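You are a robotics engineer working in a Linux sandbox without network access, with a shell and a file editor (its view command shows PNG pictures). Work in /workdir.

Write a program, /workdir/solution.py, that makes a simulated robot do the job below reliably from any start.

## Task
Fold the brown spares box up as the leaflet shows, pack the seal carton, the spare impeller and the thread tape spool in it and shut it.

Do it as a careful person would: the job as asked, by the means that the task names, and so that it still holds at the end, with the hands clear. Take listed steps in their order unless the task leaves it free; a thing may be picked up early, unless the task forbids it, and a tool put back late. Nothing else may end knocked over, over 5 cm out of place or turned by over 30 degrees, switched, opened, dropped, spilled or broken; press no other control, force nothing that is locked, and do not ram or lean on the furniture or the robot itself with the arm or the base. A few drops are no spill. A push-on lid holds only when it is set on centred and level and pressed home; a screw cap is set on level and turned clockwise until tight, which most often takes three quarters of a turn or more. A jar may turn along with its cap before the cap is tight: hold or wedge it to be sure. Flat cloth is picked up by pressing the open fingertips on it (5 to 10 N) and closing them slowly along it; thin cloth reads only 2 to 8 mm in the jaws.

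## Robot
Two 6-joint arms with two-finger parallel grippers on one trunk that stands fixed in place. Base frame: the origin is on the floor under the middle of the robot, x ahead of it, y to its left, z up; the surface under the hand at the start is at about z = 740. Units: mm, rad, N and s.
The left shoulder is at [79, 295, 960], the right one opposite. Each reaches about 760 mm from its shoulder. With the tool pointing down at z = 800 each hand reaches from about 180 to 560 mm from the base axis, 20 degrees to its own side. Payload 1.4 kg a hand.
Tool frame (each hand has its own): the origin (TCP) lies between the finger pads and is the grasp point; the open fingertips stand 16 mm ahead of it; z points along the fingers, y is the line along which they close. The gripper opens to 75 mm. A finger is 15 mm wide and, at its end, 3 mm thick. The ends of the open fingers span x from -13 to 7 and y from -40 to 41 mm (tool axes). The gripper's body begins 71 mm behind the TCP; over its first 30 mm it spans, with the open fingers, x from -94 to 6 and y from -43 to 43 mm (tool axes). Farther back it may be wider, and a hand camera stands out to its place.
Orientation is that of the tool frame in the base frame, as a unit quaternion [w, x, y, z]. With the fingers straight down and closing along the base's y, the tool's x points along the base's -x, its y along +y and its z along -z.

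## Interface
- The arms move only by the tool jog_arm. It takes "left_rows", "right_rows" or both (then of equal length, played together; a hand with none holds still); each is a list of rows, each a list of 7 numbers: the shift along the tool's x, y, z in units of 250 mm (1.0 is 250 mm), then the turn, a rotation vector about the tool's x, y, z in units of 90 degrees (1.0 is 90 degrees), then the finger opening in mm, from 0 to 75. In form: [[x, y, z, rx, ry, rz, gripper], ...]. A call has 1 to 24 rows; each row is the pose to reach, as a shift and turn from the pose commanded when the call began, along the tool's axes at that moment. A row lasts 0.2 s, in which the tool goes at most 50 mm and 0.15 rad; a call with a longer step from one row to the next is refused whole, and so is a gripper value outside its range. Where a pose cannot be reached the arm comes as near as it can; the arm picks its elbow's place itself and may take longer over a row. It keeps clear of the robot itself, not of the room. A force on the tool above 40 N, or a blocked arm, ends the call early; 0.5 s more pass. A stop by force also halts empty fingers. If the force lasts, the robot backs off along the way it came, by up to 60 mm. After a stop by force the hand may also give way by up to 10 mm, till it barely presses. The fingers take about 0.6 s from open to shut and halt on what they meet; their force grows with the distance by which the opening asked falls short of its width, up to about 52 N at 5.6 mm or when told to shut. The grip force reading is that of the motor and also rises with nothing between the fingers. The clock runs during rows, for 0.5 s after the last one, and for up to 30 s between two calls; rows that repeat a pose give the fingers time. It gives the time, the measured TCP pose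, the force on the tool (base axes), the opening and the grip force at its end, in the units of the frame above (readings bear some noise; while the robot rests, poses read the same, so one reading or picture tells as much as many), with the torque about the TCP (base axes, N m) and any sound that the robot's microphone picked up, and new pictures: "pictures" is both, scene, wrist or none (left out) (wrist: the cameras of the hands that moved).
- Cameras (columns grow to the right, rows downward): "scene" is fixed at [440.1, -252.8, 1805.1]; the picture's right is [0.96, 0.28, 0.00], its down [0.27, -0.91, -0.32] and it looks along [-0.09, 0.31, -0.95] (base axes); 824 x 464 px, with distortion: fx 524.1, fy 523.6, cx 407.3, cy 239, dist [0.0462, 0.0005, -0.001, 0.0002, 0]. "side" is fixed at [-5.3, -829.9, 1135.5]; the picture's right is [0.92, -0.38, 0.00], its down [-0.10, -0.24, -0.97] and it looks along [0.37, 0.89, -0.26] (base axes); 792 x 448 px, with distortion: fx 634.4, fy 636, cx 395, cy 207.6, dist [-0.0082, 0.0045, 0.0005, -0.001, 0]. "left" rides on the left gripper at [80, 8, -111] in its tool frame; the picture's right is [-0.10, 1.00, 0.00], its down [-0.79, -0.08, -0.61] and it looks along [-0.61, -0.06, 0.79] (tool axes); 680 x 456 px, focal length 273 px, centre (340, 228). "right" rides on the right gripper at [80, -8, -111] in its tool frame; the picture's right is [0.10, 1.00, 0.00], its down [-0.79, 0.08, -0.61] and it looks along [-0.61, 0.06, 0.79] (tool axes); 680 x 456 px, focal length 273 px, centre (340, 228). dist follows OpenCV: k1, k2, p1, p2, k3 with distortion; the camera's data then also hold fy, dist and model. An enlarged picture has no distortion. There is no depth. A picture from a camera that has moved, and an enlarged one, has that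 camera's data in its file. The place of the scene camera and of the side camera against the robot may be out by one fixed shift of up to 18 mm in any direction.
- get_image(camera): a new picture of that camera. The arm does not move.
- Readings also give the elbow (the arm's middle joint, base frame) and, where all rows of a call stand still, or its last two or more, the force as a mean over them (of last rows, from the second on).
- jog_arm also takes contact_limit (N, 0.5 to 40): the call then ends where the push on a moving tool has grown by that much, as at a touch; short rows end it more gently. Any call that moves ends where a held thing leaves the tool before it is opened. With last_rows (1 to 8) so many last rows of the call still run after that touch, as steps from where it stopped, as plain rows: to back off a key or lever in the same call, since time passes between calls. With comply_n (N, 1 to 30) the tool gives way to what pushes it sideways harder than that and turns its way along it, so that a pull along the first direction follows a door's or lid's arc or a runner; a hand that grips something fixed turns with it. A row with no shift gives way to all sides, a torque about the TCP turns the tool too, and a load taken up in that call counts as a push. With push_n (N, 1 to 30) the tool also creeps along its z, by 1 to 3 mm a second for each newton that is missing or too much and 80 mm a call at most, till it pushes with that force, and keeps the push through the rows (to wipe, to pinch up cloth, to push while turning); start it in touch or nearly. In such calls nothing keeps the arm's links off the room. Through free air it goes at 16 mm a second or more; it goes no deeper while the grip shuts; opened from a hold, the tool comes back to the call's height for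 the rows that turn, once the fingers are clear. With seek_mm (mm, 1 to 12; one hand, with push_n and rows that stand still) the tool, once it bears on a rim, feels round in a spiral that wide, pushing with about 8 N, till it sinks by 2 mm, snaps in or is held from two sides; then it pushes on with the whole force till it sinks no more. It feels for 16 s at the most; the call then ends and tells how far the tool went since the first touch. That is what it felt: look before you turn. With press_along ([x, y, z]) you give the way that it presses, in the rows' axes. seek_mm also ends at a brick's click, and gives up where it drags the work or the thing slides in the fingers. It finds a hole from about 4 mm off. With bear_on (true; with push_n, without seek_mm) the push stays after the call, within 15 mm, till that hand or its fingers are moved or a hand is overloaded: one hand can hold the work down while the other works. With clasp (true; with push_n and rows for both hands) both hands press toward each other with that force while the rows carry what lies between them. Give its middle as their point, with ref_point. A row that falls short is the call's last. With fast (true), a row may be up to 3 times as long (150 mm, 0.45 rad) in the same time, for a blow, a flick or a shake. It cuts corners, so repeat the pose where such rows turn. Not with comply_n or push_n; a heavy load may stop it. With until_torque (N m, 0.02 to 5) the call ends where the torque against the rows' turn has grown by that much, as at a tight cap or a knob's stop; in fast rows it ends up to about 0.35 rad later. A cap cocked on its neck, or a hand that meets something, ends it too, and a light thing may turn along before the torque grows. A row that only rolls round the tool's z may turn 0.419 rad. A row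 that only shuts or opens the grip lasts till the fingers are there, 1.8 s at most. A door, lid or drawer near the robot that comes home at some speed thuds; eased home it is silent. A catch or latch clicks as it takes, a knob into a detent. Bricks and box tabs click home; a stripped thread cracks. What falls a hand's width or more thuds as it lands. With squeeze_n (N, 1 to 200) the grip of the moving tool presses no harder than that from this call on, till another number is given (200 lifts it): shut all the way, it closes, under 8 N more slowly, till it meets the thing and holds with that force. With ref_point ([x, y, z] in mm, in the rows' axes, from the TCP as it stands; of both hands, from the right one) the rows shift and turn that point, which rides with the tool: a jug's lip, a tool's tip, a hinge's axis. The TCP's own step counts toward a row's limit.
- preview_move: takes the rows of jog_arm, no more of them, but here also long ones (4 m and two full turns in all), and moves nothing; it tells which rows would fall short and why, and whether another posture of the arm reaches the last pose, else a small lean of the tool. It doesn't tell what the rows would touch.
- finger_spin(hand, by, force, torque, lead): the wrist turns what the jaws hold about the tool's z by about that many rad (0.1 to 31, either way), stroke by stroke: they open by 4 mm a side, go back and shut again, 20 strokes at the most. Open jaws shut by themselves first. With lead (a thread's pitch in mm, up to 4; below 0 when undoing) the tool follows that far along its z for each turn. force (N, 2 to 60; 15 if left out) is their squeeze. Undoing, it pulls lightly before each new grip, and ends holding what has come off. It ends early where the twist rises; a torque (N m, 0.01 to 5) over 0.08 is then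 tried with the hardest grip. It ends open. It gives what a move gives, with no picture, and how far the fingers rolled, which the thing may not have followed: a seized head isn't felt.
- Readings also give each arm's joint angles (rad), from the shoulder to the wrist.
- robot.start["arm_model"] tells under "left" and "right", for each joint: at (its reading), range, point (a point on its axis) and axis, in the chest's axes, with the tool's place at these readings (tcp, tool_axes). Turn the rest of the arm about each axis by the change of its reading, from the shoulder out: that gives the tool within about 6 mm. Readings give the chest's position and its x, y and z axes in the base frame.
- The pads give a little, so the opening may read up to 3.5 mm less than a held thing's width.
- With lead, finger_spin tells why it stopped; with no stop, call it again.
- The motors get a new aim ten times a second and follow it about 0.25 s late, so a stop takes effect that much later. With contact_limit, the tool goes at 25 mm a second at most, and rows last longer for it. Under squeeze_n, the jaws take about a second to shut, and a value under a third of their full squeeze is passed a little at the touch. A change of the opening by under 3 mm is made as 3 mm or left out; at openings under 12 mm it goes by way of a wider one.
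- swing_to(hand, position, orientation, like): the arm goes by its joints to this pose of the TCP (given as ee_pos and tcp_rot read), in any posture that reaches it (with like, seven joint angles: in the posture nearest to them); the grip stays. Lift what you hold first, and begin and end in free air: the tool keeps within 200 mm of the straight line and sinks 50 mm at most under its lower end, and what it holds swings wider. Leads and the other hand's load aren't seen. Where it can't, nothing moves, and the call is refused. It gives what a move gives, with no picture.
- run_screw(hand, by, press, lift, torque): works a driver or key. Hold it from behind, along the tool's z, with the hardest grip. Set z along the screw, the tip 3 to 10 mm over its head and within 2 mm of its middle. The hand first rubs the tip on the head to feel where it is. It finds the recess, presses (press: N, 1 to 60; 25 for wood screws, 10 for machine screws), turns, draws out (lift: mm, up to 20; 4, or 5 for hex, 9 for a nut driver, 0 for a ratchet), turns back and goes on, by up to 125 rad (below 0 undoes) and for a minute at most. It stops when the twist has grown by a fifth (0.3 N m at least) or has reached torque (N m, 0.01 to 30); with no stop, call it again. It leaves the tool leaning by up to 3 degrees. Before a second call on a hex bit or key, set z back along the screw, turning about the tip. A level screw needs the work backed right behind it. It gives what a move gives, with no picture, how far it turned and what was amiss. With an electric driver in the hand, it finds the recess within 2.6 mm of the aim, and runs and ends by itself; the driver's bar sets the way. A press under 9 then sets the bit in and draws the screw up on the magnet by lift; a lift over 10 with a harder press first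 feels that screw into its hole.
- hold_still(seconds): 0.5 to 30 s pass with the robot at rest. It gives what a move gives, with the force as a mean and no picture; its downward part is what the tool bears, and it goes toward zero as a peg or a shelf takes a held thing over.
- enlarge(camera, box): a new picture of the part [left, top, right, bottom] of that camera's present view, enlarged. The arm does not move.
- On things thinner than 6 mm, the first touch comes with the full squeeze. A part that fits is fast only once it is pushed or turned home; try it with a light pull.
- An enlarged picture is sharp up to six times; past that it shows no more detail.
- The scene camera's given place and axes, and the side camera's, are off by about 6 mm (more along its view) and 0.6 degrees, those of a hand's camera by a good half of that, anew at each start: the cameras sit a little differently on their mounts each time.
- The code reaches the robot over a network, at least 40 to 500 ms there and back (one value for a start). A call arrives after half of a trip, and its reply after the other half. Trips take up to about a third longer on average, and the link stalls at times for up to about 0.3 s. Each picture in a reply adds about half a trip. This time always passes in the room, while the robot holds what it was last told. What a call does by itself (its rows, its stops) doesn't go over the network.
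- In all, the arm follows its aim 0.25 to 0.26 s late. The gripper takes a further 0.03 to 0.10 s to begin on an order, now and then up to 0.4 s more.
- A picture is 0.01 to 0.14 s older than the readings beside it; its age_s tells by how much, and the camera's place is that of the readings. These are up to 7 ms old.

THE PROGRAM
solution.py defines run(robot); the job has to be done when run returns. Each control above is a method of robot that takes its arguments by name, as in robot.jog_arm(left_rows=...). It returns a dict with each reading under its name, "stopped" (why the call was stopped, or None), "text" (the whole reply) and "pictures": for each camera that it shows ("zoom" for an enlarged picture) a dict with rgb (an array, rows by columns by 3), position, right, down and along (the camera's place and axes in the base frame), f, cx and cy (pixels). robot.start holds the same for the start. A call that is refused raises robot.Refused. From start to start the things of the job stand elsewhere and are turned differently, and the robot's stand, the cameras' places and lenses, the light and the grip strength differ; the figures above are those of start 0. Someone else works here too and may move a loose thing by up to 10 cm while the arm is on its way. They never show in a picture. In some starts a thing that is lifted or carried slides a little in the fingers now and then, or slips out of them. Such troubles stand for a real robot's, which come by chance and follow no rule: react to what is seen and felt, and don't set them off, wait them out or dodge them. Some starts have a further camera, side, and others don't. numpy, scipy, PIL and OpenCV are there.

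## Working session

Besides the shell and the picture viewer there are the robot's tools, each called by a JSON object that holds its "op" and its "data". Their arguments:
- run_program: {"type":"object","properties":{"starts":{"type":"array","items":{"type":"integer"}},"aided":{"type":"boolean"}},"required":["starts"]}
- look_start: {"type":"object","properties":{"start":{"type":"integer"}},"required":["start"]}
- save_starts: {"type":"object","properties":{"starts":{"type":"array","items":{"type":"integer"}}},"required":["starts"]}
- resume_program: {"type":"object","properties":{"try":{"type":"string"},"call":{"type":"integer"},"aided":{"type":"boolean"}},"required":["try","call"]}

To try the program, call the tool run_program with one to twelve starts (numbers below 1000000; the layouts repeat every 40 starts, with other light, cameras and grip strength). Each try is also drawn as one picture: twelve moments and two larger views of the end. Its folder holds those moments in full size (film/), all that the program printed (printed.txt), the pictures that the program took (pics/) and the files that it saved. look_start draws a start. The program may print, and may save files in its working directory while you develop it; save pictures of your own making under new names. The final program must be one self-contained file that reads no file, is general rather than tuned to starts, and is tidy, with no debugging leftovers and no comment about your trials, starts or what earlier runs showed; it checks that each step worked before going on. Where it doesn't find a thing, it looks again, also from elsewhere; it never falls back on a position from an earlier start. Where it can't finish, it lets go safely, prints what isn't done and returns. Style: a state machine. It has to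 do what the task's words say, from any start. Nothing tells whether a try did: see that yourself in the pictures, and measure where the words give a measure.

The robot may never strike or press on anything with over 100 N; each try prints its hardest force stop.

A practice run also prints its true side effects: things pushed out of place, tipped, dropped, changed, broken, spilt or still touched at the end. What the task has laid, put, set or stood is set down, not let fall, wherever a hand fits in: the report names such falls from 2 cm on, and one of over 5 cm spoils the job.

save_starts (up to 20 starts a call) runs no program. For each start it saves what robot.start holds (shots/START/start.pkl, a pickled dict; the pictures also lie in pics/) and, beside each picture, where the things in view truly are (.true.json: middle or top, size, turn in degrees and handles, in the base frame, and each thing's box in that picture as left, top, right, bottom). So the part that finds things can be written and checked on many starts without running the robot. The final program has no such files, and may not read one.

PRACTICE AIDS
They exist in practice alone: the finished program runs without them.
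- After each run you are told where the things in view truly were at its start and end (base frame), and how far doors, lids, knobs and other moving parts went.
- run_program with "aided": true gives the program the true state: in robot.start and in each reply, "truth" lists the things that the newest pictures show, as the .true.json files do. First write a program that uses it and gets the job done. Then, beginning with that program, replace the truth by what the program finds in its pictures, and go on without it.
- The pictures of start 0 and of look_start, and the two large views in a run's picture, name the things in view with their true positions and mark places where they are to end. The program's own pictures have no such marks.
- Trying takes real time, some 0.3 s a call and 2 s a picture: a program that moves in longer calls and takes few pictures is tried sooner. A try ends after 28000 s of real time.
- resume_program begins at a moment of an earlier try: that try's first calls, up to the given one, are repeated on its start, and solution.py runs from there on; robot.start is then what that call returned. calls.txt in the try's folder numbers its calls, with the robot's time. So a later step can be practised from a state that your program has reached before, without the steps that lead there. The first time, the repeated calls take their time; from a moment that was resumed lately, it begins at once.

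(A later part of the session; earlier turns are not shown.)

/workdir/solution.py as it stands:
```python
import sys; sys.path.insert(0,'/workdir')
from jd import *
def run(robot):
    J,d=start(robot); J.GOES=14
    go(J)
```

{"op": "run_program", "data": {"starts": [300,303,310,320,321,322,323,324,325,326,327,328], "aided": true}}

```text
start 300: the program ran to its end; ended at 1883 s after 928 calls; force stops 0; side effects: none; picture: runs/117_start300/film.png
truly, at the start (base frame, mm): brown spares box middle [404.0, 52.0, 741.0], turned -30.0 degrees; seal carton middle [444.0, -282.0, 752.0], turned -57.0 degrees; brown spares box inside top [404.0, 54.0, 743.0], turned -30.0 degrees; spare impeller middle [439.0, -189.0, 751.0], turned -46.0 degrees; thread tape spool middle [626.0, -231.0, 749.0], turned 117.0 degrees; brown spares box left front ear middle [258.0, 30.0, 741.0], turned to -0.0 degrees (shut 90.0, open 0.0); brown spares box left side middle [305.0, 110.0, 741.0], turned to -0.0 degrees (shut 90.0, open 0.0); brown spares box front wall middle [356.0, -29.0, 741.0], turned to -0.0 degrees (shut 90.0, open 0.0); brown spares box wall top middle [340.0, -56.0, 741.0], turned to -0.0 degrees (shut 90.0, open 0.0); brown spares box inner wall middle [325.0, -82.0, 741.0], turned to -0.0 degrees (shut 90.0, open 0.0); brown spares box left back ear middle [352.0, 190.0, 741.0], turned to 0.0 degrees (shut 90.0, open 0.0); brown spares box back wall middle [451.0, 134.0, 741.0], turned to -0.0 degrees (shut 90.0, open 0.0); brown spares box right front ear middle [455.0, -85.0, 741.0], turned to -0.0 degrees (shut 90.0, open 0.0); brown spares box right side middle [502.0, -6.0, 741.0], turned to -0.0 degrees (shut 90.0, open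 0.0); brown spares box left lid wing middle [410.0, 265.0, 741.0], turned to 0.0 degrees (shut 90.0, open 0.0); brown spares box lid middle [497.0, 210.0, 741.0], turned to -0.0 degrees (shut 90.0, open 0.0)
truly, at the end (base frame, mm): brown spares box middle [409.0, 30.0, 741.0], turned -13.0 degrees; brown spares box left back ear middle [367.0, 105.0, 769.0], turned to 89.5 degrees (shut 90.0, open 0.0); brown spares box back wall middle [424.0, 96.0, 769.0], turned to 87.9 degrees (shut 90.0, open 0.0)
truly, parts that move: brown spares box left front ear turns from 90 (shut) to 0 (open) degrees: -0 at the start, -25.7 to 147.9 on the way, 89.6 at the end; brown spares box left side turns from 90 (shut) to 0 (open) degrees: -0 at the start, -0 to 147.2 on the way, 89.8 at the end; brown spares box front wall turns from 90 (shut) to 0 (open) degrees: -0 at the start, -0.7 to 90.5 on the way, 89.6 at the end; brown spares box wall top turns from 90 (shut) to 0 (open) degrees: -0 at the start, -1.3 to 97.9 on the way, 79.1 at the end; brown spares box inner wall turns from 90 (shut) to 0 (open) degrees: -0 at the start, -0.1 to 109.9 on the way, 100 at the end; brown spares box left back ear turns from 90 (shut) to 0 (open) degrees: 0 at the start, -26 to 147.6 on the way, 89.5 at the end; brown spares box back wall turns from 90 (shut) to 0 (open) degrees: -0 at the start, -2.6 to 90.4 on the way, 87.9 at the end; brown spares box right front ear turns from 90 (shut) to 0 (open) degrees: -0 at the start, -23.8 to 147.8 on the way, 89.9 at the end
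While standing the sides up: the box does not look as expected.
While folding the wings and the flap: panel LW is not between the fingers.
While packing the parts: the spare impeller has been moved.
The box is folded, packed and shut.

start 303: the program ran to its end; ended at 2071 s after 855 calls; force stops 0; side effects: none; picture: runs/117_start303/film.png
truly, at the start (base frame, mm): brown spares box middle [446.0, 151.0, 741.0], turned -26.0 degrees; seal carton middle [529.0, -100.0, 752.0], turned -119.0 degrees; brown spares box inside top [447.0, 153.0, 743.0], turned -26.0 degrees; spare impeller middle [600.0, 0.0, 751.0], turned -1.0 degrees; thread tape spool middle [344.0, -114.0, 749.0], turned 172.0 degrees; brown spares box inner wall middle [378.0, 11.0, 741.0], turned to -0.0 degrees (shut 90.0, open 0.0); brown spares box left side middle [343.0, 201.0, 741.0], turned to -0.0 degrees (shut 90.0, open 0.0); brown spares box wall top middle [392.0, 39.0, 741.0], turned to -0.0 degrees (shut 90.0, open 0.0); brown spares box left back ear middle [384.0, 284.0, 741.0], turned to 0.0 degrees (shut 90.0, open 0.0); brown spares box left front ear middle [303.0, 118.0, 741.0], turned to -0.0 degrees (shut 90.0, open 0.0); brown spares box front wall middle [405.0, 66.0, 741.0], turned to -0.0 degrees (shut 90.0, open 0.0); brown spares box back wall middle [487.0, 236.0, 741.0], turned to -0.0 degrees (shut 90.0, open 0.0); brown spares box right front ear middle [508.0, 18.0, 741.0], turned to -0.0 degrees (shut 90.0, open 0.0); brown spares box left lid wing middle [435.0, 364.0, 741.0], turned to 0.0 degrees (shut 90.0, open 0.0); brown spares box lid middle [526.0, 316.0, 741.0], turned to -0.0 degrees (shut 90.0, open 0.0); brown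 spares box right side middle [549.0, 102.0, 741.0], turned to -0.0 degrees (shut 90.0, open 0.0)
truly, at the end (base frame, mm): brown spares box middle [409.0, 81.0, 741.0], turned -149.0 degrees; seal carton middle [447.0, 112.0, 755.0], turned -58.0 degrees; brown spares box inside top [410.0, 79.0, 743.0], turned -149.0 degrees; spare impeller middle [430.0, 56.0, 754.0], turned -62.0 degrees; thread tape spool middle [368.0, 72.0, 752.0], turned 8.0 degrees; brown spares box wall top middle [376.0, 135.0, 797.0], turned to 79.8 degrees (shut 90.0, open 0.0); brown spares box front wall middle [375.0, 138.0, 769.0], turned to 89.6 degrees (shut 90.0, open 0.0); brown spares box inner wall middle [378.0, 132.0, 771.0], turned to 99.3 degrees (shut 90.0, open 0.0); brown spares box lid middle [412.0, 75.0, 794.0], turned to 94.4 degrees (shut 90.0, open 0.0); brown spares box left side middle [483.0, 125.0, 769.0], turned to 89.7 degrees (shut 90.0, open 0.0)
truly, parts that move: brown spares box inner wall turns from 90 (shut) to 0 (open) degrees: -0 at the start, -0 to 107.3 on the way, 99.3 at the end; brown spares box left side turns from 90 (shut) to 0 (open) degrees: -0 at the start, -0 to 146.8 on the way, 89.7 at the end; brown spares box wall top turns from 90 (shut) to 0 (open) degrees: -0 at the start, -1.4 to 97.5 on the way, 79.8 at the end; brown spares box left back ear turns from 90 (shut) to 0 (open) degrees: 0 at the start, -24.9 to 147.8 on the way, 90 at the end; brown spares box left front ear turns from 90 (shut) to 0 (open) degrees: -0 at the start, -24.6 to 148.3 on the way, 89.7 at the end; brown spares box front wall turns from 90 (shut) to 0 (open) degrees: -0 at the start, -1.4 to 90.5 on the way, 89.6 at the end; brown spares box back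 wall turns from 90 (shut) to 0 (open) degrees: -0 at the start, -1.7 to 90.5 on the way, 87.8 at the end; brown spares box right front ear turns from 90 (shut) to 0 (open) degrees: -0 at the start, -26.6 to 147.5 on the way, 89.6 at the end
While standing the sides up: the box does not look as expected.
While rolling the front wall over the ears: a move was stopped: stopped in row 4 (right hand): the arm was blo
The box is folded, packed and shut.

start 310: the program ran to its end; ended at 1708 s after 879 calls; force stops 0; side effects: none; picture: runs/117_start310/film.png
truly, at the start (base frame, mm): brown spares box middle [515.0, 197.0, 741.0], turned -156.0 degrees; seal carton middle [398.0, -28.0, 752.0], turned 117.0 degrees; brown spares box inside top [516.0, 196.0, 743.0], turned -156.0 degrees; spare impeller middle [440.0, -151.0, 751.0], turned -142.0 degrees; thread tape spool middle [747.0, -69.0, 749.0], turned 166.0 degrees; brown spares box right front ear middle [374.0, 236.0, 741.0], turned to -0.0 degrees (shut 90.0, open 0.0); brown spares box right side middle [411.0, 151.0, 741.0], turned to -0.0 degrees (shut 90.0, open 0.0); brown spares box right back ear middle [449.0, 67.0, 741.0], turned to 0.0 degrees (shut 90.0, open 0.0); brown spares box front wall middle [477.0, 284.0, 741.0], turned to -0.0 degrees (shut 90.0, open 0.0); brown spares box wall top middle [465.0, 312.0, 741.0], turned to -0.0 degrees (shut 90.0, open 0.0); brown spares box inner wall middle [452.0, 340.0, 741.0], turned to -0.0 degrees (shut 90.0, open 0.0); brown spares box back wall middle [554.0, 111.0, 741.0], turned to -0.0 degrees (shut 90.0, open 0.0); brown spares box right lid wing middle [497.0, -14.0, 741.0], turned to 0.0 degrees (shut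 90.0, open 0.0); brown spares box left front ear middle [582.0, 328.0, 741.0], turned to -0.0 degrees (shut 90.0, open 0.0); brown spares box left side middle [620.0, 244.0, 741.0], turned to -0.0 degrees (shut 90.0, open 0.0); brown spares box lid middle [590.0, 30.0, 741.0], turned to -0.0 degrees (shut 90.0, open 0.0)
truly, at the end (base frame, mm): brown spares box middle [460.0, 38.0, 741.0], turned -157.0 degrees; seal carton middle [507.0, 66.0, 755.0], turned 113.0 degrees; brown spares box inside top [461.0, 36.0, 743.0], turned -157.0 degrees; spare impeller middle [472.0, 24.0, 754.0], turned 137.0 degrees; thread tape spool middle [414.0, 33.0, 752.0], turned 94.0 degrees; brown spares box wall top middle [436.0, 96.0, 797.0], turned to 78.8 degrees (shut 90.0, open 0.0); brown spares box front wall middle [434.0, 99.0, 769.0], turned to 89.6 degrees (shut 90.0, open 0.0); brown spares box inner wall middle [437.0, 93.0, 771.0], turned to 100.3 degrees (shut 90.0, open 0.0)
truly, parts that move: brown spares box right front ear turns from 90 (shut) to 0 (open) degrees: -0 at the start, -23.5 to 147.7 on the way, 89.6 at the end; brown spares box right side turns from 90 (shut) to 0 (open) degrees: -0 at the start, -0 to 146.4 on the way, 89.7 at the end; brown spares box right back ear turns from 90 (shut) to 0 (open) degrees: 0 at the start, -23.8 to 147.7 on the way, 89.5 at the end; brown spares box front wall turns from 90 (shut) to 0 (open) degrees: -0 at the start, -3.6 to 90.5 on the way, 89.6 at the end; brown spares box wall top turns from 90 (shut) to 0 (open) degrees: -0 at the start, -1 to 97.4 on the way, 78.8 at the end; brown spares box inner wall turns from 90 (shut) to 0 (open) degrees: -0 at the start, -0 to 108.5 on the way, 100.3 at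 the end; brown spares box back wall turns from 90 (shut) to 0 (open) degrees: -0 at the start, -1 to 90.4 on the way, 87.8 at the end; brown spares box right lid wing turns from 90 (shut) to 0 (open) degrees: 0 at the start, 0 to 150.7 on the way, 89.1 at the end
The box is folded, packed and shut.

start 320: the program ran to its end; ended at 1620 s after 807 calls; force stops 0; side effects: none; picture: runs/117_start320/film.png
truly, at the start (base frame, mm): brown spares box middle [345.0, 239.0, 741.0], turned 149.0 degrees; seal carton middle [472.0, -227.0, 752.0], turned -85.0 degrees; brown spares box inside top [344.0, 237.0, 743.0], turned 149.0 degrees; spare impeller middle [375.0, -80.0, 751.0], turned -164.0 degrees; thread tape spool middle [511.0, -104.0, 749.0], turned 95.0 degrees; brown spares box left lid wing middle [338.0, 26.0, 741.0], turned to 0.0 degrees (shut 90.0, open 0.0); brown spares box lid flap middle [209.0, 8.0, 741.0], turned to 0.0 degrees (shut 90.0, open 0.0); brown spares box lid middle [252.0, 81.0, 741.0], turned to -0.0 degrees (shut 90.0, open 0.0); brown spares box back wall middle [297.0, 157.0, 741.0], turned to -0.0 degrees (shut 90.0, open 0.0); brown spares box right side middle [247.0, 297.0, 741.0], turned to -0.0 degrees (shut 90.0, open 0.0); brown spares box left back ear middle [396.0, 101.0, 741.0], turned to 0.0 degrees (shut 90.0, open 0.0); brown spares box front wall middle [393.0, 320.0, 741.0], turned to -0.0 degrees (shut 90.0, open 0.0); brown spares box right back ear middle [200.0, 217.0, 741.0], turned to 0.0 degrees (shut 90.0, open 0.0); brown spares box left side middle [443.0, 180.0, 741.0], turned to -0.0 degrees (shut 90.0, open 0.0); brown spares box wall top middle [409.0, 346.0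, 741.0], turned to -0.0 degrees (shut 90.0, open 0.0); brown spares box right front ear middle [294.0, 376.0, 741.0], turned to -0.0 degrees (shut 90.0, open 0.0)
truly, at the end (base frame, mm): leaflet middle [644.0, 335.0, 873.0], turned -79.0 degrees; brown spares box back wall middle [394.0, 80.0, 769.0], turned to 87.8 degrees (shut 90.0, open 0.0); brown spares box left side middle [290.0, 45.0, 769.0], turned to 89.7 degrees (shut 90.0, open 0.0)
truly, parts that move: brown spares box left lid wing turns from 90 (shut) to 0 (open) degrees: 0 at the start, 0 to 148.6 on the way, 88.4 at the end; brown spares box lid flap turns from 90 (shut) to 0 (open) degrees: 0 at the start, 0 to 122.4 on the way, 85 at the end; brown spares box lid turns from 90 (shut) to 0 (open) degrees: -0 at the start, -2.5 to 94.8 on the way, 94.8 at the end; brown spares box back wall turns from 90 (shut) to 0 (open) degrees: -0 at the start, -2 to 90.4 on the way, 87.8 at the end; brown spares box right side turns from 90 (shut) to 0 (open) degrees: -0 at the start, -0 to 145.4 on the way, 89.7 at the end; brown spares box left back ear turns from 90 (shut) to 0 (open) degrees: 0 at the start, -30.2 to 147.7 on the way, 89.5 at the end; brown spares box front wall turns from 90 (shut) to 0 (open) degrees: -0 at the start, -0.9 to 90.4 on the way, 89.6 at the end; brown spares box right back ear turns from 90 (shut) to 0 (open) degrees: 0 at the start, -21 to 147.1 on the way, 89.5 at the end
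The box is folded, packed and shut.

start 321: the program ran to its end; ended at 1734 s after 898 calls; force stops 0; side effects: none; picture: runs/117_start321/film.png
truly, at the start (base frame, mm): brown spares box middle [460.0, 70.0, 741.0], turned 3.0 degrees; seal carton middle [306.0, -259.0, 752.0], turned -40.0 degrees; brown spares box inside top [460.0, 72.0, 743.0], turned 3.0 degrees; spare impeller middle [434.0, -185.0, 751.0], turned -19.0 degrees; thread tape spool middle [574.0, -170.0, 749.0], turned -33.0 degrees; brown spares box left side middle [346.0, 65.0, 741.0], turned to -0.0 degrees (shut 90.0, open 0.0); brown spares box left front ear middle [350.0, -27.0, 741.0], turned to -0.0 degrees (shut 90.0, open 0.0); brown spares box left back ear middle [342.0, 158.0, 741.0], turned to 0.0 degrees (shut 90.0, open 0.0); brown spares box inner wall middle [467.0, -85.0, 741.0], turned to -0.0 degrees (shut 90.0, open 0.0); brown spares box wall top middle [466.0, -55.0, 741.0], turned to -0.0 degrees (shut 90.0, open 0.0); brown spares box front wall middle [464.0, -24.0, 741.0], turned to -0.0 degrees (shut 90.0, open 0.0); brown spares box back wall middle [456.0, 165.0, 741.0], turned to -0.0 degrees (shut 90.0, open 0.0); brown spares box left lid wing middle [349.0, 252.0, 741.0], turned to 0.0 degrees (shut 90.0, open 0.0); brown spares box lid middle [452.0, 254.0, 741.0], turned to -0.0 degrees (shut 90.0, open 0.0); brown spares box right front ear middle [578.0, -17.0, 741.0], turned to -0.0 degrees (shut 90.0, open 0.0); brown spares box right side middle [574.0, 76.0, 741.0], turned to -0.0 degrees (shut 90.0, open 0.0)
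truly, at the end (base frame, mm): brown spares box middle [374.0, -97.0, 741.0], turned 175.0 degrees; seal carton middle [430.0, -92.0, 755.0], turned 85.0 degrees; brown spares box inside top [374.0, -98.0, 743.0], turned 175.0 degrees; spare impeller middle [377.0, -116.0, 754.0], turned 125.0 degrees; thread tape spool middle [330.0, -85.0, 752.0], turned -47.0 degrees; brown spares box right back ear middle [312.0, -155.0, 769.0], turned to 89.5 degrees (shut 90.0, open 0.0); brown spares box back wall middle [369.0, -164.0, 769.0], turned to 87.9 degrees (shut 90.0, open 0.0); brown spares box left back ear middle [426.0, -164.0, 769.0], turned to 89.5 degrees (shut 90.0, open 0.0); brown spares box lid middle [373.0, -104.0, 793.0], turned to 95.2 degrees (shut 90.0, open 0.0); brown spares box right lid wing middle [292.0, -95.0, 773.0], turned to 88.9 degrees (shut 90.0, open 0.0); brown spares box right side middle [288.0, -90.0, 769.0], turned to 89.8 degrees (shut 90.0, open 0.0)
truly, parts that move: brown spares box left side turns from 90 (shut) to 0 (open) degrees: -0 at the start, -0 to 146.1 on the way, 89.8 at the end; brown spares box left front ear turns from 90 (shut) to 0 (open) degrees: -0 at the start, -22.6 to 147.9 on the way, 89.6 at the end; brown spares box left back ear turns from 90 (shut) to 0 (open) degrees: 0 at the start, -22.8 to 147.4 on the way, 89.5 at the end; brown spares box inner wall turns from 90 (shut) to 0 (open) degrees: -0 at the start, -0 to 109.3 on the way, 100 at the end; brown spares box wall top turns from 90 (shut) to 0 (open) degrees: -0 at the start, -1.3 to 97.2 on the way, 79.1 at the end; brown spares box front wall turns from 90 (shut) to 0 (open) degrees: -0 at the start, -2.7 to 90.5 on the way, 89.6 at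 the end; brown spares box back wall turns from 90 (shut) to 0 (open) degrees: -0 at the start, -0.9 to 90.4 on the way, 87.9 at the end; brown spares box left lid wing turns from 90 (shut) to 0 (open) degrees: 0 at the start, 0 to 147.9 on the way, 88.1 at the end
While packing the parts: the thread tape spool has slipped out of the fingers.
While packing the parts: the thread tape spool is not between the fingers.
The box is folded, packed and shut.

start 322: the program ran to its end; ended at 1696 s after 802 calls; force stops 0; side effects: none; picture: runs/117_start322/film.png
truly, at the start (base frame, mm): brown spares box middle [474.0, 76.0, 741.0], turned 25.0 degrees; seal carton middle [387.0, -149.0, 752.0], turned 52.0 degrees; brown spares box inside top [473.0, 78.0, 743.0], turned 25.0 degrees; spare impeller middle [560.0, -182.0, 751.0], turned 113.0 degrees; thread tape spool middle [431.0, -344.0, 749.0], turned 14.0 degrees; brown spares box left back ear middle [332.0, 113.0, 742.0], turned to 0.0 degrees (shut 90.0, open 0.0); brown spares box left side middle [370.0, 29.0, 741.0], turned to 0.0 degrees (shut 90.0, open 0.0); brown spares box left lid wing middle [303.0, 203.0, 742.0], turned to 0.0 degrees (shut 90.0, open 0.0); brown spares box back wall middle [435.0, 162.0, 742.0], turned to 0.0 degrees (shut 90.0, open 0.0); brown spares box lid middle [398.0, 243.0, 742.0], turned to -0.0 degrees (shut 90.0, open 0.0); brown spares box left front ear middle [409.0, -55.0, 741.0], turned to 0.0 degrees (shut 90.0, open 0.0); brown spares box lid flap middle [363.0, 320.0, 741.0], turned to 0.0 degrees (shut 90.0, open 0.0); brown spares box front wall middle [513.0, -9.0, 741.0], turned to -0.0 degrees (shut 90.0, open 0.0);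 brown spares box right back ear middle [539.0, 208.0, 741.0], turned to 0.0 degrees (shut 90.0, open 0.0); brown spares box wall top middle [526.0, -37.0, 741.0], turned to 0.0 degrees (shut 90.0, open 0.0); brown spares box right lid wing middle [490.0, 288.0, 742.0], turned to 0.0 degrees (shut 90.0, open 0.0)
truly, at the end (base frame, mm): brown spares box middle [394.0, 32.0, 741.0], turned -163.0 degrees; seal carton middle [440.0, 58.0, 755.0], turned 106.0 degrees; brown spares box inside top [395.0, 30.0, 743.0], turned -163.0 degrees; spare impeller middle [409.0, 6.0, 754.0], turned -47.0 degrees; thread tape spool middle [349.0, 28.0, 752.0], turned 122.0 degrees; brown spares box wall top middle [376.0, 92.0, 797.0], turned to 81.7 degrees (shut 90.0, open 0.0); brown spares box front wall middle [375.0, 96.0, 769.0], turned to 89.5 degrees (shut 90.0, open 0.0); brown spares box inner wall middle [377.0, 89.0, 770.0], turned to 97.5 degrees (shut 90.0, open 0.0)
truly, parts that move: brown spares box left back ear turns from 90 (shut) to 0 (open) degrees: 0 at the start, -21.4 to 147.8 on the way, 90 at the end; brown spares box left side turns from 90 (shut) to 0 (open) degrees: 0 at the start, 0 to 145.6 on the way, 89.8 at the end; brown spares box left lid wing turns from 90 (shut) to 0 (open) degrees: 0 at the start, 0 to 149.2 on the way, 88.6 at the end; brown spares box back wall turns from 90 (shut) to 0 (open) degrees: 0 at the start, -2.2 to 90.4 on the way, 87.9 at the end; brown spares box lid turns from 90 (shut) to 0 (open) degrees: -0 at the start, -4.6 to 95.2 on the way, 95.2 at the end; brown spares box left front ear turns from 90 (shut) to 0 (open) degrees: 0 at the start, -21.2 to 148.6 on the way, 89.6 at the end; brown spares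 box lid flap turns from 90 (shut) to 0 (open) degrees: 0 at the start, 0 to 122.1 on the way, 84.6 at the end; brown spares box front wall turns from 90 (shut) to 0 (open) degrees: -0 at the start, -1.5 to 90.5 on the way, 89.5 at the end
The box is folded, packed and shut.

start 323: the program ran to its end; ended at 1641 s after 869 calls; force stops 0; side effects: none; picture: runs/117_start323/film.png
truly, at the start (base frame, mm): brown spares box middle [381.0, 243.0, 741.0], turned 158.0 degrees; seal carton middle [512.0, 16.0, 752.0], turned 56.0 degrees; brown spares box inside top [380.0, 241.0, 743.0], turned 158.0 degrees; spare impeller middle [319.0, -114.0, 751.0], turned -46.0 degrees; thread tape spool middle [477.0, -163.0, 749.0], turned -96.0 degrees; brown spares box lid flap middle [278.0, -5.0, 741.0], turned to -0.0 degrees (shut 90.0, open 0.0); brown spares box back wall middle [345.0, 155.0, 741.0], turned to -0.0 degrees (shut 90.0, open 0.0); brown spares box front wall middle [417.0, 330.0, 741.0], turned to -0.0 degrees (shut 90.0, open 0.0); brown spares box right side middle [275.0, 286.0, 741.0], turned to -0.0 degrees (shut 90.0, open 0.0); brown spares box left side middle [486.0, 199.0, 741.0], turned to -0.0 degrees (shut 90.0, open 0.0); brown spares box wall top middle [429.0, 358.0, 741.0], turned to -0.0 degrees (shut 90.0, open 0.0); brown spares box left lid wing middle [404.0, 31.0, 741.0], turned to 0.0 degrees (shut 90.0, open 0.0); brown spares box right back ear middle [240.0, 201.0, 741.0], turned to 0.0 degrees (shut 90.0, open 0.0); brown spares box left back ear middle [451.0, 113.0, 741.0], turned to 0.0 degrees (shut 90.0, open 0.0); brown spares box right front ear middle [311.0, 372.0, 741.0], turned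 to -0.0 degrees (shut 90.0, open 0.0); brown spares box lid middle [311.0, 73.0, 741.0], turned to -0.0 degrees (shut 90.0, open 0.0)
truly, at the end (base frame, mm): brown spares box inside top [472.0, 193.0, 743.0], turned 5.0 degrees; brown spares box back wall middle [466.0, 259.0, 769.0], turned to 87.9 degrees (shut 90.0, open 0.0); brown spares box left side middle [386.0, 184.0, 769.0], turned to 89.8 degrees (shut 90.0, open 0.0); brown spares box lid middle [471.0, 198.0, 793.0], turned to 95.1 degrees (shut 90.0, open 0.0); brown spares box wall top middle [477.0, 128.0, 797.0], turned to 79.2 degrees (shut 90.0, open 0.0); brown spares box lid flap middle [477.0, 136.0, 767.0], turned to 84.7 degrees (shut 90.0, open 0.0); brown spares box inner wall middle [477.0, 132.0, 771.0], turned to 99.9 degrees (shut 90.0, open 0.0); brown spares box right side middle [558.0, 199.0, 769.0], turned to 89.8 degrees (shut 90.0, open 0.0); brown spares box front wall middle [478.0, 125.0, 769.0], turned to 89.6 degrees (shut 90.0, open 0.0)
truly, parts that move: brown spares box lid flap turns from 90 (shut) to 0 (open) degrees: -0 at the start, -0 to 118.6 on the way, 84.7 at the end; brown spares box back wall turns from 90 (shut) to 0 (open) degrees: -0 at the start, -1.1 to 90.4 on the way, 87.9 at the end; brown spares box front wall turns from 90 (shut) to 0 (open) degrees: -0 at the start, -1.2 to 90.5 on the way, 89.6 at the end; brown spares box right side turns from 90 (shut) to 0 (open) degrees: -0 at the start, -0 to 145.9 on the way, 89.8 at the end; brown spares box left side turns from 90 (shut) to 0 (open) degrees: -0 at the start, -0 to 150.3 on the way, 89.8 at the end; brown spares box wall top turns from 90 (shut) to 0 (open) degrees: -0 at the start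, -2.3 to 97.6 on the way, 79.2 at the end; brown spares box left lid wing turns from 90 (shut) to 0 (open) degrees: 0 at the start, 0 to 149.6 on the way, 88.7 at the end; brown spares box right back ear turns from 90 (shut) to 0 (open) degrees: 0 at the start, -22.4 to 147.6 on the way, 89.5 at the end
The box is folded, packed and shut.

start 324: the program ran to its end; ended at 1597 s after 806 calls; force stops 0; side effects: none; picture: runs/117_start324/film.png
truly, at the start (base frame, mm): brown spares box middle [525.0, 82.0, 741.0], turned 18.0 degrees; seal carton middle [351.0, -108.0, 752.0], turned 77.0 degrees; brown spares box inside top [525.0, 83.0, 743.0], turned 18.0 degrees; spare impeller middle [495.0, -154.0, 751.0], turned -84.0 degrees; thread tape spool middle [377.0, -282.0, 749.0], turned -39.0 degrees; brown spares box left back ear middle [388.0, 135.0, 741.0], turned to 0.0 degrees (shut 90.0, open 0.0); brown spares box left side middle [417.0, 46.0, 741.0], turned to -0.0 degrees (shut 90.0, open 0.0); brown spares box left front ear middle [445.0, -42.0, 741.0], turned to -0.0 degrees (shut 90.0, open 0.0); brown spares box left lid wing middle [371.0, 227.0, 741.0], turned to 0.0 degrees (shut 90.0, open 0.0); brown spares box inner wall middle [573.0, -67.0, 741.0], turned to -0.0 degrees (shut 90.0, open 0.0); brown spares box wall top middle [564.0, -38.0, 741.0], turned to -0.0 degrees (shut 90.0, open 0.0); brown spares box back wall middle [496.0, 171.0, 741.0], turned to -0.0 degrees (shut 90.0, open 0.0); brown spares box front wall middle [554.0, -8.0, 741.0], turned to -0.0 degrees (shut 90.0, open 0.0); brown spares box lid middle [469.0, 256.0, 741.0], turned to -0.0 degrees (shut 90.0, open 0.0); brown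 spares box lid flap middle [443.0, 336.0, 741.0], turned to -0.0 degrees (shut 90.0, open 0.0)
truly, at the end (base frame, mm): brown spares box middle [450.0, -282.0, 741.0], turned 157.0 degrees; seal carton middle [504.0, -296.0, 755.0], turned 67.0 degrees; spare impeller middle [444.0, -316.0, 754.0], turned -20.0 degrees; brown spares box right back ear middle [372.0, -318.0, 769.0], turned to 89.5 degrees (shut 90.0, open 0.0); brown spares box back wall middle [423.0, -344.0, 769.0], turned to 88.7 degrees (shut 90.0, open 0.0); brown spares box left back ear middle [477.0, -363.0, 769.0], turned to 89.5 degrees (shut 90.0, open 0.0); brown spares box lid middle [447.0, -288.0, 793.0], turned to 94.4 degrees (shut 90.0, open 0.0); brown spares box right lid wing middle [372.0, -254.0, 773.0], turned to 88.1 degrees (shut 90.0, open 0.0); brown spares box right side middle [370.0, -248.0, 769.0], turned to 89.7 degrees (shut 90.0, open 0.0); brown spares box left lid wing middle [524.0, -319.0, 773.0], turned to 88.8 degrees (shut 90.0, open 0.0); brown spares box left side middle [529.0, -317.0, 769.0], turned to 89.7 degrees (shut 90.0, open 0.0); brown spares box wall top middle [475.0, -224.0, 797.0], turned to 80.9 degrees (shut 90.0, open 0.0); brown spares box right front ear middle [422.0, -201.0, 769.0], turned to 89.6 degrees (shut 90.0, open 0.0); brown spares box lid flap middle [472.0, -231.0, 767.0], turned to 85.6 degrees (shut 90.0, open 0.0); brown spares box inner wall middle [473.0, -227.0, 770.0], turned to 98.2 degrees (shut 90.0, open 0.0); brown spares box front wall middle [476.0, -221.0, 769.0], turned to 89.6 degrees (shut 90.0, open 0.0)
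truly, parts that move: brown spares box left back ear turns from 90 (shut) to 0 (open) degrees: 0 at the start, -22.2 to 147.7 on the way, 89.5 at the end; brown spares box left side turns from 90 (shut) to 0 (open) degrees: -0 at the start, -0 to 145.9 on the way, 89.7 at the end; brown spares box left front ear turns from 90 (shut) to 0 (open) degrees: -0 at the start, -22 to 148.8 on the way, 89.6 at the end; brown spares box left lid wing turns from 90 (shut) to 0 (open) degrees: 0 at the start, 0 to 149.2 on the way, 88.8 at the end; brown spares box inner wall turns from 90 (shut) to 0 (open) degrees: -0 at the start, -0 to 99.8 on the way, 98.2 at the end; brown spares box wall top turns from 90 (shut) to 0 (open) degrees: -0 at the start, -1.4 to 97.7 on the way, 80.9 at the end; brown spares box back wall turns from 90 (shut) to 0 (open) degrees: -0 at the start, -1.1 to 90.4 on the way, 88.7 at the end; brown spares box front wall turns from 90 (shut) to 0 (open) degrees: -0 at the start, -1.8 to 90.6 on the way, 89.6 at the end
The box is folded, packed and shut.

start 325: the program ran to its end; ended at 1555 s after 792 calls; force stops 1, the hardest at 40 N; side effects: none; picture: runs/117_start325/film.png
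truly, at the start (base frame, mm): brown spares box middle [397.0, -76.0, 741.0], turned -30.0 degrees; seal carton middle [563.0, -234.0, 752.0], turned -163.0 degrees; brown spares box inside top [398.0, -75.0, 743.0], turned -30.0 degrees; spare impeller middle [564.0, -323.0, 751.0], turned 50.0 degrees; thread tape spool middle [379.0, -316.0, 749.0], turned -14.0 degrees; brown spares box left side middle [298.0, -19.0, 741.0], turned to -0.0 degrees (shut 90.0, open 0.0); brown spares box left back ear middle [345.0, 61.0, 741.0], turned to 0.0 degrees (shut 90.0, open 0.0); brown spares box left front ear middle [252.0, -99.0, 741.0], turned to -0.0 degrees (shut 90.0, open 0.0); brown spares box back wall middle [444.0, 6.0, 741.0], turned to -0.0 degrees (shut 90.0, open 0.0); brown spares box front wall middle [350.0, -158.0, 741.0], turned to -0.0 degrees (shut 90.0, open 0.0); brown spares box left lid wing middle [402.0, 136.0, 741.0], turned to 0.0 degrees (shut 90.0, open 0.0); brown spares box wall top middle [335.0, -184.0, 741.0], turned to -0.0 degrees (shut 90.0, open 0.0); brown spares box inner wall middle [320.0, -211.0, 741.0], turned to -0.0 degrees (shut 90.0, open 0.0); brown spares box lid middle [489.0, 83.0, 741.0], turned to -0.0 degrees (shut 90.0, open 0.0); brown spares box right front ear middle [450.0, -213.0, 741.0], turned to -0.0 degrees (shut 90.0, open 0.0); brown spares box right side middle [496.0, -133.0, 741.0], turned to -0.0 degrees (shut 90.0, open 0.0)
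truly, at the end (base frame, mm): brown spares box middle [350.0, -37.0, 741.0], turned -174.0 degrees; seal carton middle [400.0, -18.0, 755.0], turned -84.0 degrees; brown spares box inside top [351.0, -39.0, 743.0], turned -174.0 degrees; spare impeller middle [359.0, -66.0, 754.0], turned -124.0 degrees; thread tape spool middle [307.0, -32.0, 752.0], turned -50.0 degrees; brown spares box right back ear middle [300.0, -106.0, 769.0], turned to 89.5 degrees (shut 90.0, open 0.0); brown spares box back wall middle [357.0, -104.0, 769.0], turned to 87.8 degrees (shut 90.0, open 0.0)
truly, parts that move: brown spares box left side turns from 90 (shut) to 0 (open) degrees: -0 at the start, -0 to 145.8 on the way, 89.7 at the end; brown spares box left back ear turns from 90 (shut) to 0 (open) degrees: 0 at the start, -22.2 to 147.2 on the way, 89.5 at the end; brown spares box left front ear turns from 90 (shut) to 0 (open) degrees: -0 at the start, -21.9 to 147.4 on the way, 89.6 at the end; brown spares box back wall turns from 90 (shut) to 0 (open) degrees: -0 at the start, -1 to 90.4 on the way, 87.8 at the end; brown spares box front wall turns from 90 (shut) to 0 (open) degrees: -0 at the start, -1.7 to 90.5 on the way, 89.6 at the end; brown spares box left lid wing turns from 90 (shut) to 0 (open) degrees: 0 at the start, 0 to 147.8 on the way, 88.2 at the end; brown spares box wall top turns from 90 (shut) to 0 (open) degrees: -0 at the start, -1.4 to 97.1 on the way, 78.8 at the end; brown spares box inner wall turns from 90 (shut) to 0 (open) degrees: -0 at the start, -0.4 to 109.8 on the way, 100.3 at the end
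While turning the front ears in: a move was stopped: stopped in row 4 (left hand): the force on the tool passe
The box is folded, packed and shut.

start 326: the program ran to its end; ended at 1600 s after 811 calls; force stops 0; side effects: none; picture: runs/117_start326/film.png
truly, at the start (base frame, mm): brown spares box middle [446.0, 248.0, 741.0], turned 149.0 degrees; seal carton middle [429.0, -142.0, 752.0], turned 148.0 degrees; brown spares box inside top [445.0, 247.0, 743.0], turned 149.0 degrees; spare impeller middle [524.0, -93.0, 751.0], turned -35.0 degrees; thread tape spool middle [310.0, -111.0, 749.0], turned -91.0 degrees; brown spares box right back ear middle [300.0, 228.0, 741.0], turned to 0.0 degrees (shut 90.0, open 0.0); brown spares box back wall middle [397.0, 168.0, 741.0], turned to -0.0 degrees (shut 90.0, open 0.0); brown spares box right lid wing middle [261.0, 142.0, 741.0], turned to 0.0 degrees (shut 90.0, open 0.0); brown spares box right side middle [348.0, 307.0, 741.0], turned to -0.0 degrees (shut 90.0, open 0.0); brown spares box lid middle [350.0, 92.0, 741.0], turned to -0.0 degrees (shut 90.0, open 0.0); brown spares box left back ear middle [495.0, 110.0, 741.0], turned to 0.0 degrees (shut 90.0, open 0.0); brown spares box lid flap middle [306.0, 20.0, 741.0], turned to -0.0 degrees (shut 90.0, open 0.0); brown spares box right front ear middle [396.0, 386.0, 741.0], turned to -0.0 degrees (shut 90.0, open 0.0); brown spares box left lid wing middle [436.0, 36.0, 741.0], turned to 0.0 degrees (shut 90.0, open 0.0); brown spares box front wall middle [495.0, 329.0, 741.0], turned to -0.0 degrees (shut 90.0, open 0.0); brown spares box left side middle [543.0, 189.0, 741.0], turned to -0.0 degrees (shut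 90.0, open 0.0)
truly, at the end (base frame, mm): brown spares box middle [403.0, 261.0, 741.0], turned 35.0 degrees; brown spares box inside top [402.0, 262.0, 743.0], turned 35.0 degrees; brown spares box back wall middle [364.0, 317.0, 769.0], turned to 87.8 degrees (shut 90.0, open 0.0); brown spares box lid middle [399.0, 267.0, 794.0], turned to 94.6 degrees (shut 90.0, open 0.0); brown spares box left lid wing middle [332.0, 218.0, 773.0], turned to 88.7 degrees (shut 90.0, open 0.0); brown spares box left side middle [332.0, 212.0, 769.0], turned to 89.7 degrees (shut 90.0, open 0.0); brown spares box right lid wing middle [468.0, 312.0, 773.0], turned to 88.2 degrees (shut 90.0, open 0.0); brown spares box right side middle [474.0, 310.0, 769.0], turned to 89.8 degrees (shut 90.0, open 0.0); brown spares box wall top middle [439.0, 209.0, 797.0], turned to 78.8 degrees (shut 90.0, open 0.0); brown spares box lid flap middle [434.0, 216.0, 768.0], turned to 85.2 degrees (shut 90.0, open 0.0); brown spares box inner wall middle [437.0, 212.0, 771.0], turned to 100.3 degrees (shut 90.0, open 0.0); brown spares box left front ear middle [392.0, 176.0, 769.0], turned to 89.6 degrees (shut 90.0, open 0.0); brown spares box front wall middle [441.0, 206.0, 769.0], turned to 89.6 degrees (shut 90.0, open 0.0)
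truly, parts that move: brown spares box right back ear turns from 90 (shut) to 0 (open) degrees: 0 at the start, -24.6 to 147.6 on the way, 89.5 at the end; brown spares box back wall turns from 90 (shut) to 0 (open) degrees: -0 at the start, -0.8 to 90.4 on the way, 87.8 at the end; brown spares box right lid wing turns from 90 (shut) to 0 (open) degrees: 0 at the start, 0 to 147.9 on the way, 88.2 at the end; brown spares box right side turns from 90 (shut) to 0 (open) degrees: -0 at the start, -0 to 146.7 on the way, 89.8 at the end; brown spares box lid turns from 90 (shut) to 0 (open) degrees: -0 at the start, -3.5 to 94.6 on the way, 94.6 at the end; brown spares box left back ear turns from 90 (shut) to 0 (open) degrees: 0 at the start, -27.8 to 147.5 on the way, 89.5 at the end; brown spares box lid flap turns from 90 (shut) to 0 (open) degrees: -0 at the start, -0 to 121.3 on the way, 85.2 at the end; brown spares box right front ear turns from 90 (shut) to 0 (open) degrees: -0 at the start, -24.3 to 147.5 on the way, 89.6 at the end
The box is folded, packed and shut.

start 327: the program ran to its end; ended at 1777 s after 845 calls; force stops 0; side effects: none; picture: runs/117_start327/film.png
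truly, at the start (base frame, mm): brown spares box middle [479.0, 142.0, 741.0], turned -1.0 degrees; seal carton middle [356.0, -176.0, 752.0], turned -174.0 degrees; brown spares box inside top [479.0, 144.0, 743.0], turned -1.0 degrees; spare impeller middle [417.0, -258.0, 751.0], turned 35.0 degrees; thread tape spool middle [559.0, -146.0, 749.0], turned 149.0 degrees; brown spares box left front ear middle [364.0, 51.0, 741.0], turned to -0.0 degrees (shut 90.0, open 0.0); brown spares box left side middle [365.0, 143.0, 741.0], turned to -0.0 degrees (shut 90.0, open 0.0); brown spares box inner wall middle [478.0, -13.0, 741.0], turned to -0.0 degrees (shut 90.0, open 0.0); brown spares box left back ear middle [366.0, 236.0, 741.0], turned to 0.0 degrees (shut 90.0, open 0.0); brown spares box wall top middle [478.0, 17.0, 741.0], turned to -0.0 degrees (shut 90.0, open 0.0); brown spares box front wall middle [478.0, 48.0, 741.0], turned to -0.0 degrees (shut 90.0, open 0.0); brown spares box back wall middle [480.0, 236.0, 741.0], turned to -0.0 degrees (shut 90.0, open 0.0); brown spares box left lid wing middle [379.0, 329.0, 741.0], turned to 0.0 degrees (shut 90.0, open 0.0); brown spares box right front ear middle [592.0, 49.0, 741.0], turned to -0.0 degrees (shut 90.0, open 0.0); brown spares box lid middle [481.0, 325.0, 741.0], turned to -0.0 degrees (shut 90.0, open 0.0); brown spares box right side middle [593.0, 141.0, 741.0], turned to -0.0 degrees (shut 90.0, open 0.0)
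truly, at the end (base frame, mm): brown spares box middle [426.0, 44.0, 741.0], turned -158.0 degrees; seal carton middle [471.0, 72.0, 755.0], turned -68.0 degrees; brown spares box inside top [427.0, 43.0, 743.0], turned -158.0 degrees; spare impeller middle [443.0, 21.0, 754.0], turned -122.0 degrees; thread tape spool middle [387.0, 38.0, 752.0], turned -112.0 degrees; brown spares box wall top middle [402.0, 103.0, 797.0], turned to 80.5 degrees (shut 90.0, open 0.0); brown spares box front wall middle [401.0, 106.0, 769.0], turned to 89.6 degrees (shut 90.0, open 0.0); brown spares box inner wall middle [403.0, 100.0, 770.0], turned to 98.6 degrees (shut 90.0, open 0.0); brown spares box lid flap middle [405.0, 96.0, 767.0], turned to 85.4 degrees (shut 90.0, open 0.0)
truly, parts that move: brown spares box left front ear turns from 90 (shut) to 0 (open) degrees: -0 at the start, -20.8 to 149.1 on the way, 89.6 at the end; brown spares box left side turns from 90 (shut) to 0 (open) degrees: -0 at the start, -0 to 145.4 on the way, 89.7 at the end; brown spares box inner wall turns from 90 (shut) to 0 (open) degrees: -0 at the start, -0 to 102.9 on the way, 98.6 at the end; brown spares box left back ear turns from 90 (shut) to 0 (open) degrees: 0 at the start, -21.1 to 148.1 on the way, 90 at the end; brown spares box wall top turns from 90 (shut) to 0 (open) degrees: -0 at the start, -2.5 to 97.9 on the way, 80.5 at the end; brown spares box front wall turns from 90 (shut) to 0 (open) degrees: -0 at the start, -2.7 to 90.5 on the way, 89.6 at the end; brown spares box back wall turns from 90 (shut) to 0 (open) degrees: -0 at the start, -1.4 to 90.4 on the way, 88.6 at the end; brown spares box left lid wing turns from 90 (shut) to 0 (open) degrees: 0 at the start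, 0 to 148.9 on the way, 88.1 at the end
The box is folded, packed and shut.

start 328: the program ran to its end; ended at 2375 s after 1120 calls; force stops 0; side effects: none; picture: runs/117_start328/film.png
truly, at the start (base frame, mm): brown spares box middle [289.0, 144.0, 741.0], turned -2.0 degrees; seal carton middle [404.0, -82.0, 752.0], turned -87.0 degrees; brown spares box inside top [289.0, 146.0, 743.0], turned -2.0 degrees; spare impeller middle [283.0, -108.0, 751.0], turned 29.0 degrees; thread tape spool middle [533.0, -60.0, 749.0], turned 134.0 degrees; brown spares box inner wall middle [283.0, -11.0, 741.0], turned to -0.0 degrees (shut 90.0, open 0.0); brown spares box wall top middle [284.0, 19.0, 741.0], turned to -0.0 degrees (shut 90.0, open 0.0); brown spares box front wall middle [285.0, 50.0, 741.0], turned to -0.0 degrees (shut 90.0, open 0.0); brown spares box right front ear middle [399.0, 47.0, 741.0], turned to -0.0 degrees (shut 90.0, open 0.0); brown spares box left front ear middle [171.0, 56.0, 741.0], turned to -0.0 degrees (shut 90.0, open 0.0); brown spares box left side middle [175.0, 149.0, 741.0], turned to -0.0 degrees (shut 90.0, open 0.0); brown spares box back wall middle [293.0, 238.0, 741.0], turned to -0.0 degrees (shut 90.0, open 0.0); brown spares box right side middle [403.0, 139.0, 741.0], turned to -0.0 degrees (shut 90.0, open 0.0); brown spares box left back ear middle [179.0, 241.0, 741.0], turned to 0.0 degrees (shut 90.0, open 0.0); brown spares box right back ear middle [407.0, 232.0, 741.0], turned to 0.0 degrees (shut 90.0, open 0.0); brown spares box lid middle [297.0, 327.0, 741.0], turned to -0.0 degrees (shut 90.0, open 0.0)
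truly, at the end (base frame, mm): brown spares box middle [353.0, 11.0, 742.0], turned 8.0 degrees; seal carton middle [268.0, -312.0, 752.0], turned -3.0 degrees; brown spares box inside top [353.0, 13.0, 743.0], turned 8.0 degrees; spare impeller middle [472.0, -321.0, 751.0], turned 102.0 degrees; thread tape spool middle [372.0, -317.0, 749.0], turned -138.0 degrees; brown spares box lid flap middle [317.0, 276.0, 742.0], turned to 0.1 degrees (shut 90.0, open 0.0); brown spares box lid middle [328.0, 193.0, 741.0], turned to 0.0 degrees (shut 90.0, open 0.0); brown spares box left lid wing middle [226.0, 182.0, 742.0], turned to 0.2 degrees (shut 90.0, open 0.0); brown spares box right lid wing middle [429.0, 210.0, 742.0], turned to 0.3 degrees (shut 90.0, open 0.0); leaflet middle [605.0, 262.0, 873.0], turned -84.0 degrees; brown spares box back wall middle [340.0, 105.0, 742.0], turned to -0.0 degrees (shut 90.0, open 0.0); brown spares box left back ear middle [287.0, 68.0, 770.0], turned to 87.2 degrees (shut 90.0, open 0.0); brown spares box right back ear middle [401.0, 83.0, 770.0], turned to 86.9 degrees (shut 90.0, open 0.0)
truly, parts that move: brown spares box inner wall turns from 90 (shut) to 0 (open) degrees: -0 at the start, -0.3 to 109.3 on the way, 95.1 at the end; brown spares box wall top turns from 90 (shut) to 0 (open) degrees: -0 at the start, -1.4 to 98 on the way, 84.1 at the end; brown spares box front wall turns from 90 (shut) to 0 (open) degrees: -0 at the start, -1.4 to 90.5 on the way, 89.5 at the end; brown spares box right front ear turns from 90 (shut) to 0 (open) degrees: -0 at the start, -27.7 to 147.6 on the way, 91.1 at the end; brown spares box left front ear turns from 90 (shut) to 0 (open) degrees: -0 at the start, -22 to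 147.7 on the way, 89.6 at the end; brown spares box left side turns from 90 (shut) to 0 (open) degrees: -0 at the start, -0 to 145.9 on the way, 89 at the end; brown spares box back wall turns from 90 (shut) to 0 (open) degrees: -0 at the start, -4.3 to 2.4 on the way, -0 at the end; brown spares box right side turns from 90 (shut) to 0 (open) degrees: -0 at the start, -0 to 147.8 on the way, 89.1 at the end
Not done: rolling the front wall over the ears; raising the back wall; folding the wings and the flap; packing
```

```bash
cd /workdir && cp cand_116.py solution.py; awk '/== FRONT_WALL/{p=1} p' runs/117_start328/log.txt | cut -c1-200 | head -90
```

```text
== FRONT_WALL call 436 t=1025 box (360,44,8)
slide left ('L', 1, 0) [360.  20.] 7.62
  # 438 head pan, tilt: [-0.147, 1.148]
  # 439 head pan, tilt: [-0.147, 1.148]
  # 440 head pan, tilt: [-0.147, 1.148]
  # 442 head pan, tilt: [-0.147, 1.148]
  # 443 head pan, tilt: [-0.147, 1.148]
  # 444 head pan, tilt: [-0.147, 1.148]
 seen {} {} [355, 12] 7.0
plan right ('F', 1, 10, 0) ('hold', 150, 210, -15)
  # 449 head pan, tilt: [-0.147, 1.148]
  # 450 head pan, tilt: [-0.147, 1.148]
  # 451 head pan, tilt: [-0.147, 1.148]
  # 452 head pan, tilt: [-0.147, 1.148]
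  # 454 head pan, tilt: [-0.147, 1.148]
  # 455 head pan, tilt: [-0.147, 1.148]
  # 456 head pan, tilt: [-0.147, 1.148]
  # 458 head pan, tilt: [-0.147, 1.148]
  # 459 head pan, tilt: [-0.147, 1.148]
  # 460 head pan, tilt: [-0.147, 1.148]
  # 461 head pan, tilt: [-0.147, 1.148]
  # 462 head pan, tilt: [-0.147, 1.148]
  # 463 head pan, tilt: [-0.147, 1.148]
  # 464 head pan, tilt: [-0.147, 1.148]
  # 465 head pan, tilt: [-0.147, 1.148]
 rise {'RF': 89.1, 'B': 1.4, 'F': 84.8, 'T': -0.0, 'LF': 89.0} [356, 13] 7.0 tilt 2 743.0 [ -2.  -62.2 100.9] F[-2.7 -4.  -0.4] g1.9/58.8 hold 10.1
  # 468 head pan, tilt: [-0.147, 1.148]
 risen {} [356, 13] 7.0 tilt 1 743.0 [ -2.2 -61.4 101. ] F[-2.5 -3.6  1. ] g1.9/59.0 hold 11.0
  # 471 head pan, tilt: [-0.147, 1.148]
  # 472 head pan, tilt: [-0.147, 1.148]
 seen {'F': '46+-0.9', 'I': '20+-1.7'} {'B': -0.0, 'F': 46.2, 'I': 20.4} [355, 12] 7.0
  # 476 head pan, tilt: [-0.147, 1.148]
  # 478 head pan, tilt: [-0.147, 1.148]
  # 479 head pan, tilt: [-0.147, 1.148]
 deep 0 -0.19 [-0.  -0.4 -0.5] {'RF': 88.1, 'F': 47.3, 'T': 3.8, 'I': 6.1} [355, 12] 7.0 [  -0.  -105.9   42.2] F[ 0.6 -1.5  3.2] g2.2/59.8 hold 10.1
  # 482 head pan, tilt: [-0.147, 1.148]
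  # 483 head pan, tilt: [-0.147, 1.148]
 top {'F': 28.1, 'T': 84.8, 'I': 9.3, 'LF': 88.1} [356, 12] 7.0 [  -0.2 -115.8   28.9] F[ 2.1 -0.1  7.4] g2.6/59.0 hold 12.1
  # 486 head pan, tilt: [-0.147, 1.148]
  # 487 head pan, tilt: [-0.147, 1.148]
 again {'RF': 89.2, 'F': 85.7, 'T': 34.1, 'I': 2.2, 'LF': 89.1} [356, 12] 7.0 [ -2.  -69.8  56.4] F[-1.  -4.   2.9] g2.2/59.2 hold 10.5
  # 490 head pan, tilt: [-0.147, 1.148]
 seen {'F': '49+-1.1', 'T': '48+-3.6', 'I': '11+-3.2'} {'F': 48.6, 'T': 48.8, 'I': 10.5} [356, 12] 7.0
  # 494 head pan, tilt: [-0.147, 1.148]
  # 496 head pan, tilt: [-0.147, 1.148]
  # 497 head pan, tilt: [-0.147, 1.148]
 up 1.0 [-1.6  2.   2.1] {'RF': 91.1, 'B': 2.4, 'F': 90.5, 'LF': 92.1} [356, 12] 7.0 tilt 2 744.0 [ -1.6 -37.3  75.2] F[-2.  -3.7  1.5] g74.9/0.1 hold 10.5
  # 500 head pan, tilt: [-0.147, 1.148]
  # 501 head pan, tilt: [-0.147, 1.148]
  # 502 head pan, tilt: [-0.147, 1.148]
  # 503 head pan, tilt: [-0.147, 1.148]
  # 504 head pan, tilt: [-0.147, 1.148]
 roll [0.  0.3 3.2] {'R': 90.2, 'B': -0.0, 'T': 98.0, 'I': 51.1, 'L': 90.3, 'LF': 90.8} [356, 13] 7.0 [  0.  -50.7  13.2] F[-0.3  0.7  4.1] g35.2/1.0 hold 11.8
  # 507 head pan, tilt: [-0.147, 1.148] | stopped in row 11 (right hand): the held thing left the tool; the commanded pose is now the measured one
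  # 508 head pan, tilt: [-0.147, 1.148]
  # 509 head pan, tilt: [-0.147, 1.148]
 clamp {'T': 69.7, 'I': 108.5, 'L': 89.0, 'LF': 89.6} [356, 13] 7.0 [  0.4 -62.4  10.6] F[1.5 0.5 0.7] g13.1/0.1 hold 11.5
  # 512 head pan, tilt: [-0.147, 1.148]
  # 513 head pan, tilt: [-0.147, 1.148]
  # 514 head pan, tilt: [-0.147, 1.148]
  # 515 head pan, tilt: [-0.147, 1.148]
  # 516 head pan, tilt: [-0.147, 1.148]
  # 517 head pan, tilt: [-0.147, 1.148]
  # 518 head pan, tilt: [-0.147, 1.148]
 drag 12 -32.0 {'T': 79.1, 'I': 101.3} [356, 13] 7.0 [  0.2 -62.9   8.9] F[ 1.4  0.9 21.9] g8.6/34.3 hold 11.3
  # 521 head pan, tilt: [-0.147, 1.148]
  # 522 head pan, tilt: [-0.147, 1.148]
  # 523 head pan, tilt: [-0.147, 1.148]
  # 524 head pan, tilt: [-0.147, 1.148]
  # 525 head pan, tilt: [-0.147, 1.148]
  # 526 head pan, tilt: [-0.147, 1.148]
  # 527 head pan, tilt: [-0.147, 1.148]
  # 528 head pan, tilt: [-0.147, 1.148]
 drag 18 -32.0 {'T': 80.2, 'I': 100.3} [356, 13] 7.0 [  1.8 -64.   21.8] F[-0.1 -0.2 27.6] g9.0/35.6 hold 11.8
  # 531 head pan, tilt: [-0.147, 1.148]
  # 532 head pan, tilt: [-0.147, 1.148]
 seen {'F': '88+-0.9', 'T': '81+-8.0', 'I': '98+-8.0'} {'F': 89.6, 'I': 99.2} [356, 13] 7.0
  # 536 head pan, tilt: [-0.147, 1.148]
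  # 537 head pan, tilt: [-0.147, 1.148]
  # 539 head pan, tilt: [-0.147, 1.148]
  # 540 head pan, tilt: [-0.147, 1.148]
 clamp {} [356, 13] 7.0 [ -2.3 -63.8   7. ] F[-1.4 -0.4  0.4] g11.8/0.7 hold 12.1
  # 543 head pan, tilt: [-0.147, 1.148]
  # 544 head pan, tilt: [-0.147, 1.148]
  # 545 head pan, tilt: [-0.147, 1.148]
  # 546 head pan, tilt: [-0.147, 1.148]
  # 547 head pan, tilt: [-0.147, 1.148]
  # 548 head pan, tilt: [-0.147, 1.148]
  # 549 head pan, tilt: [-0.147, 1.148]
 drag 12 -32.0 {'T': 82.9, 'I': 97.5} [356, 13] 7.0 [ -0.9 -65.2   9.4] F[ 1.3 -0.9 21.5] g9.3/8.6 hold 10.9
```

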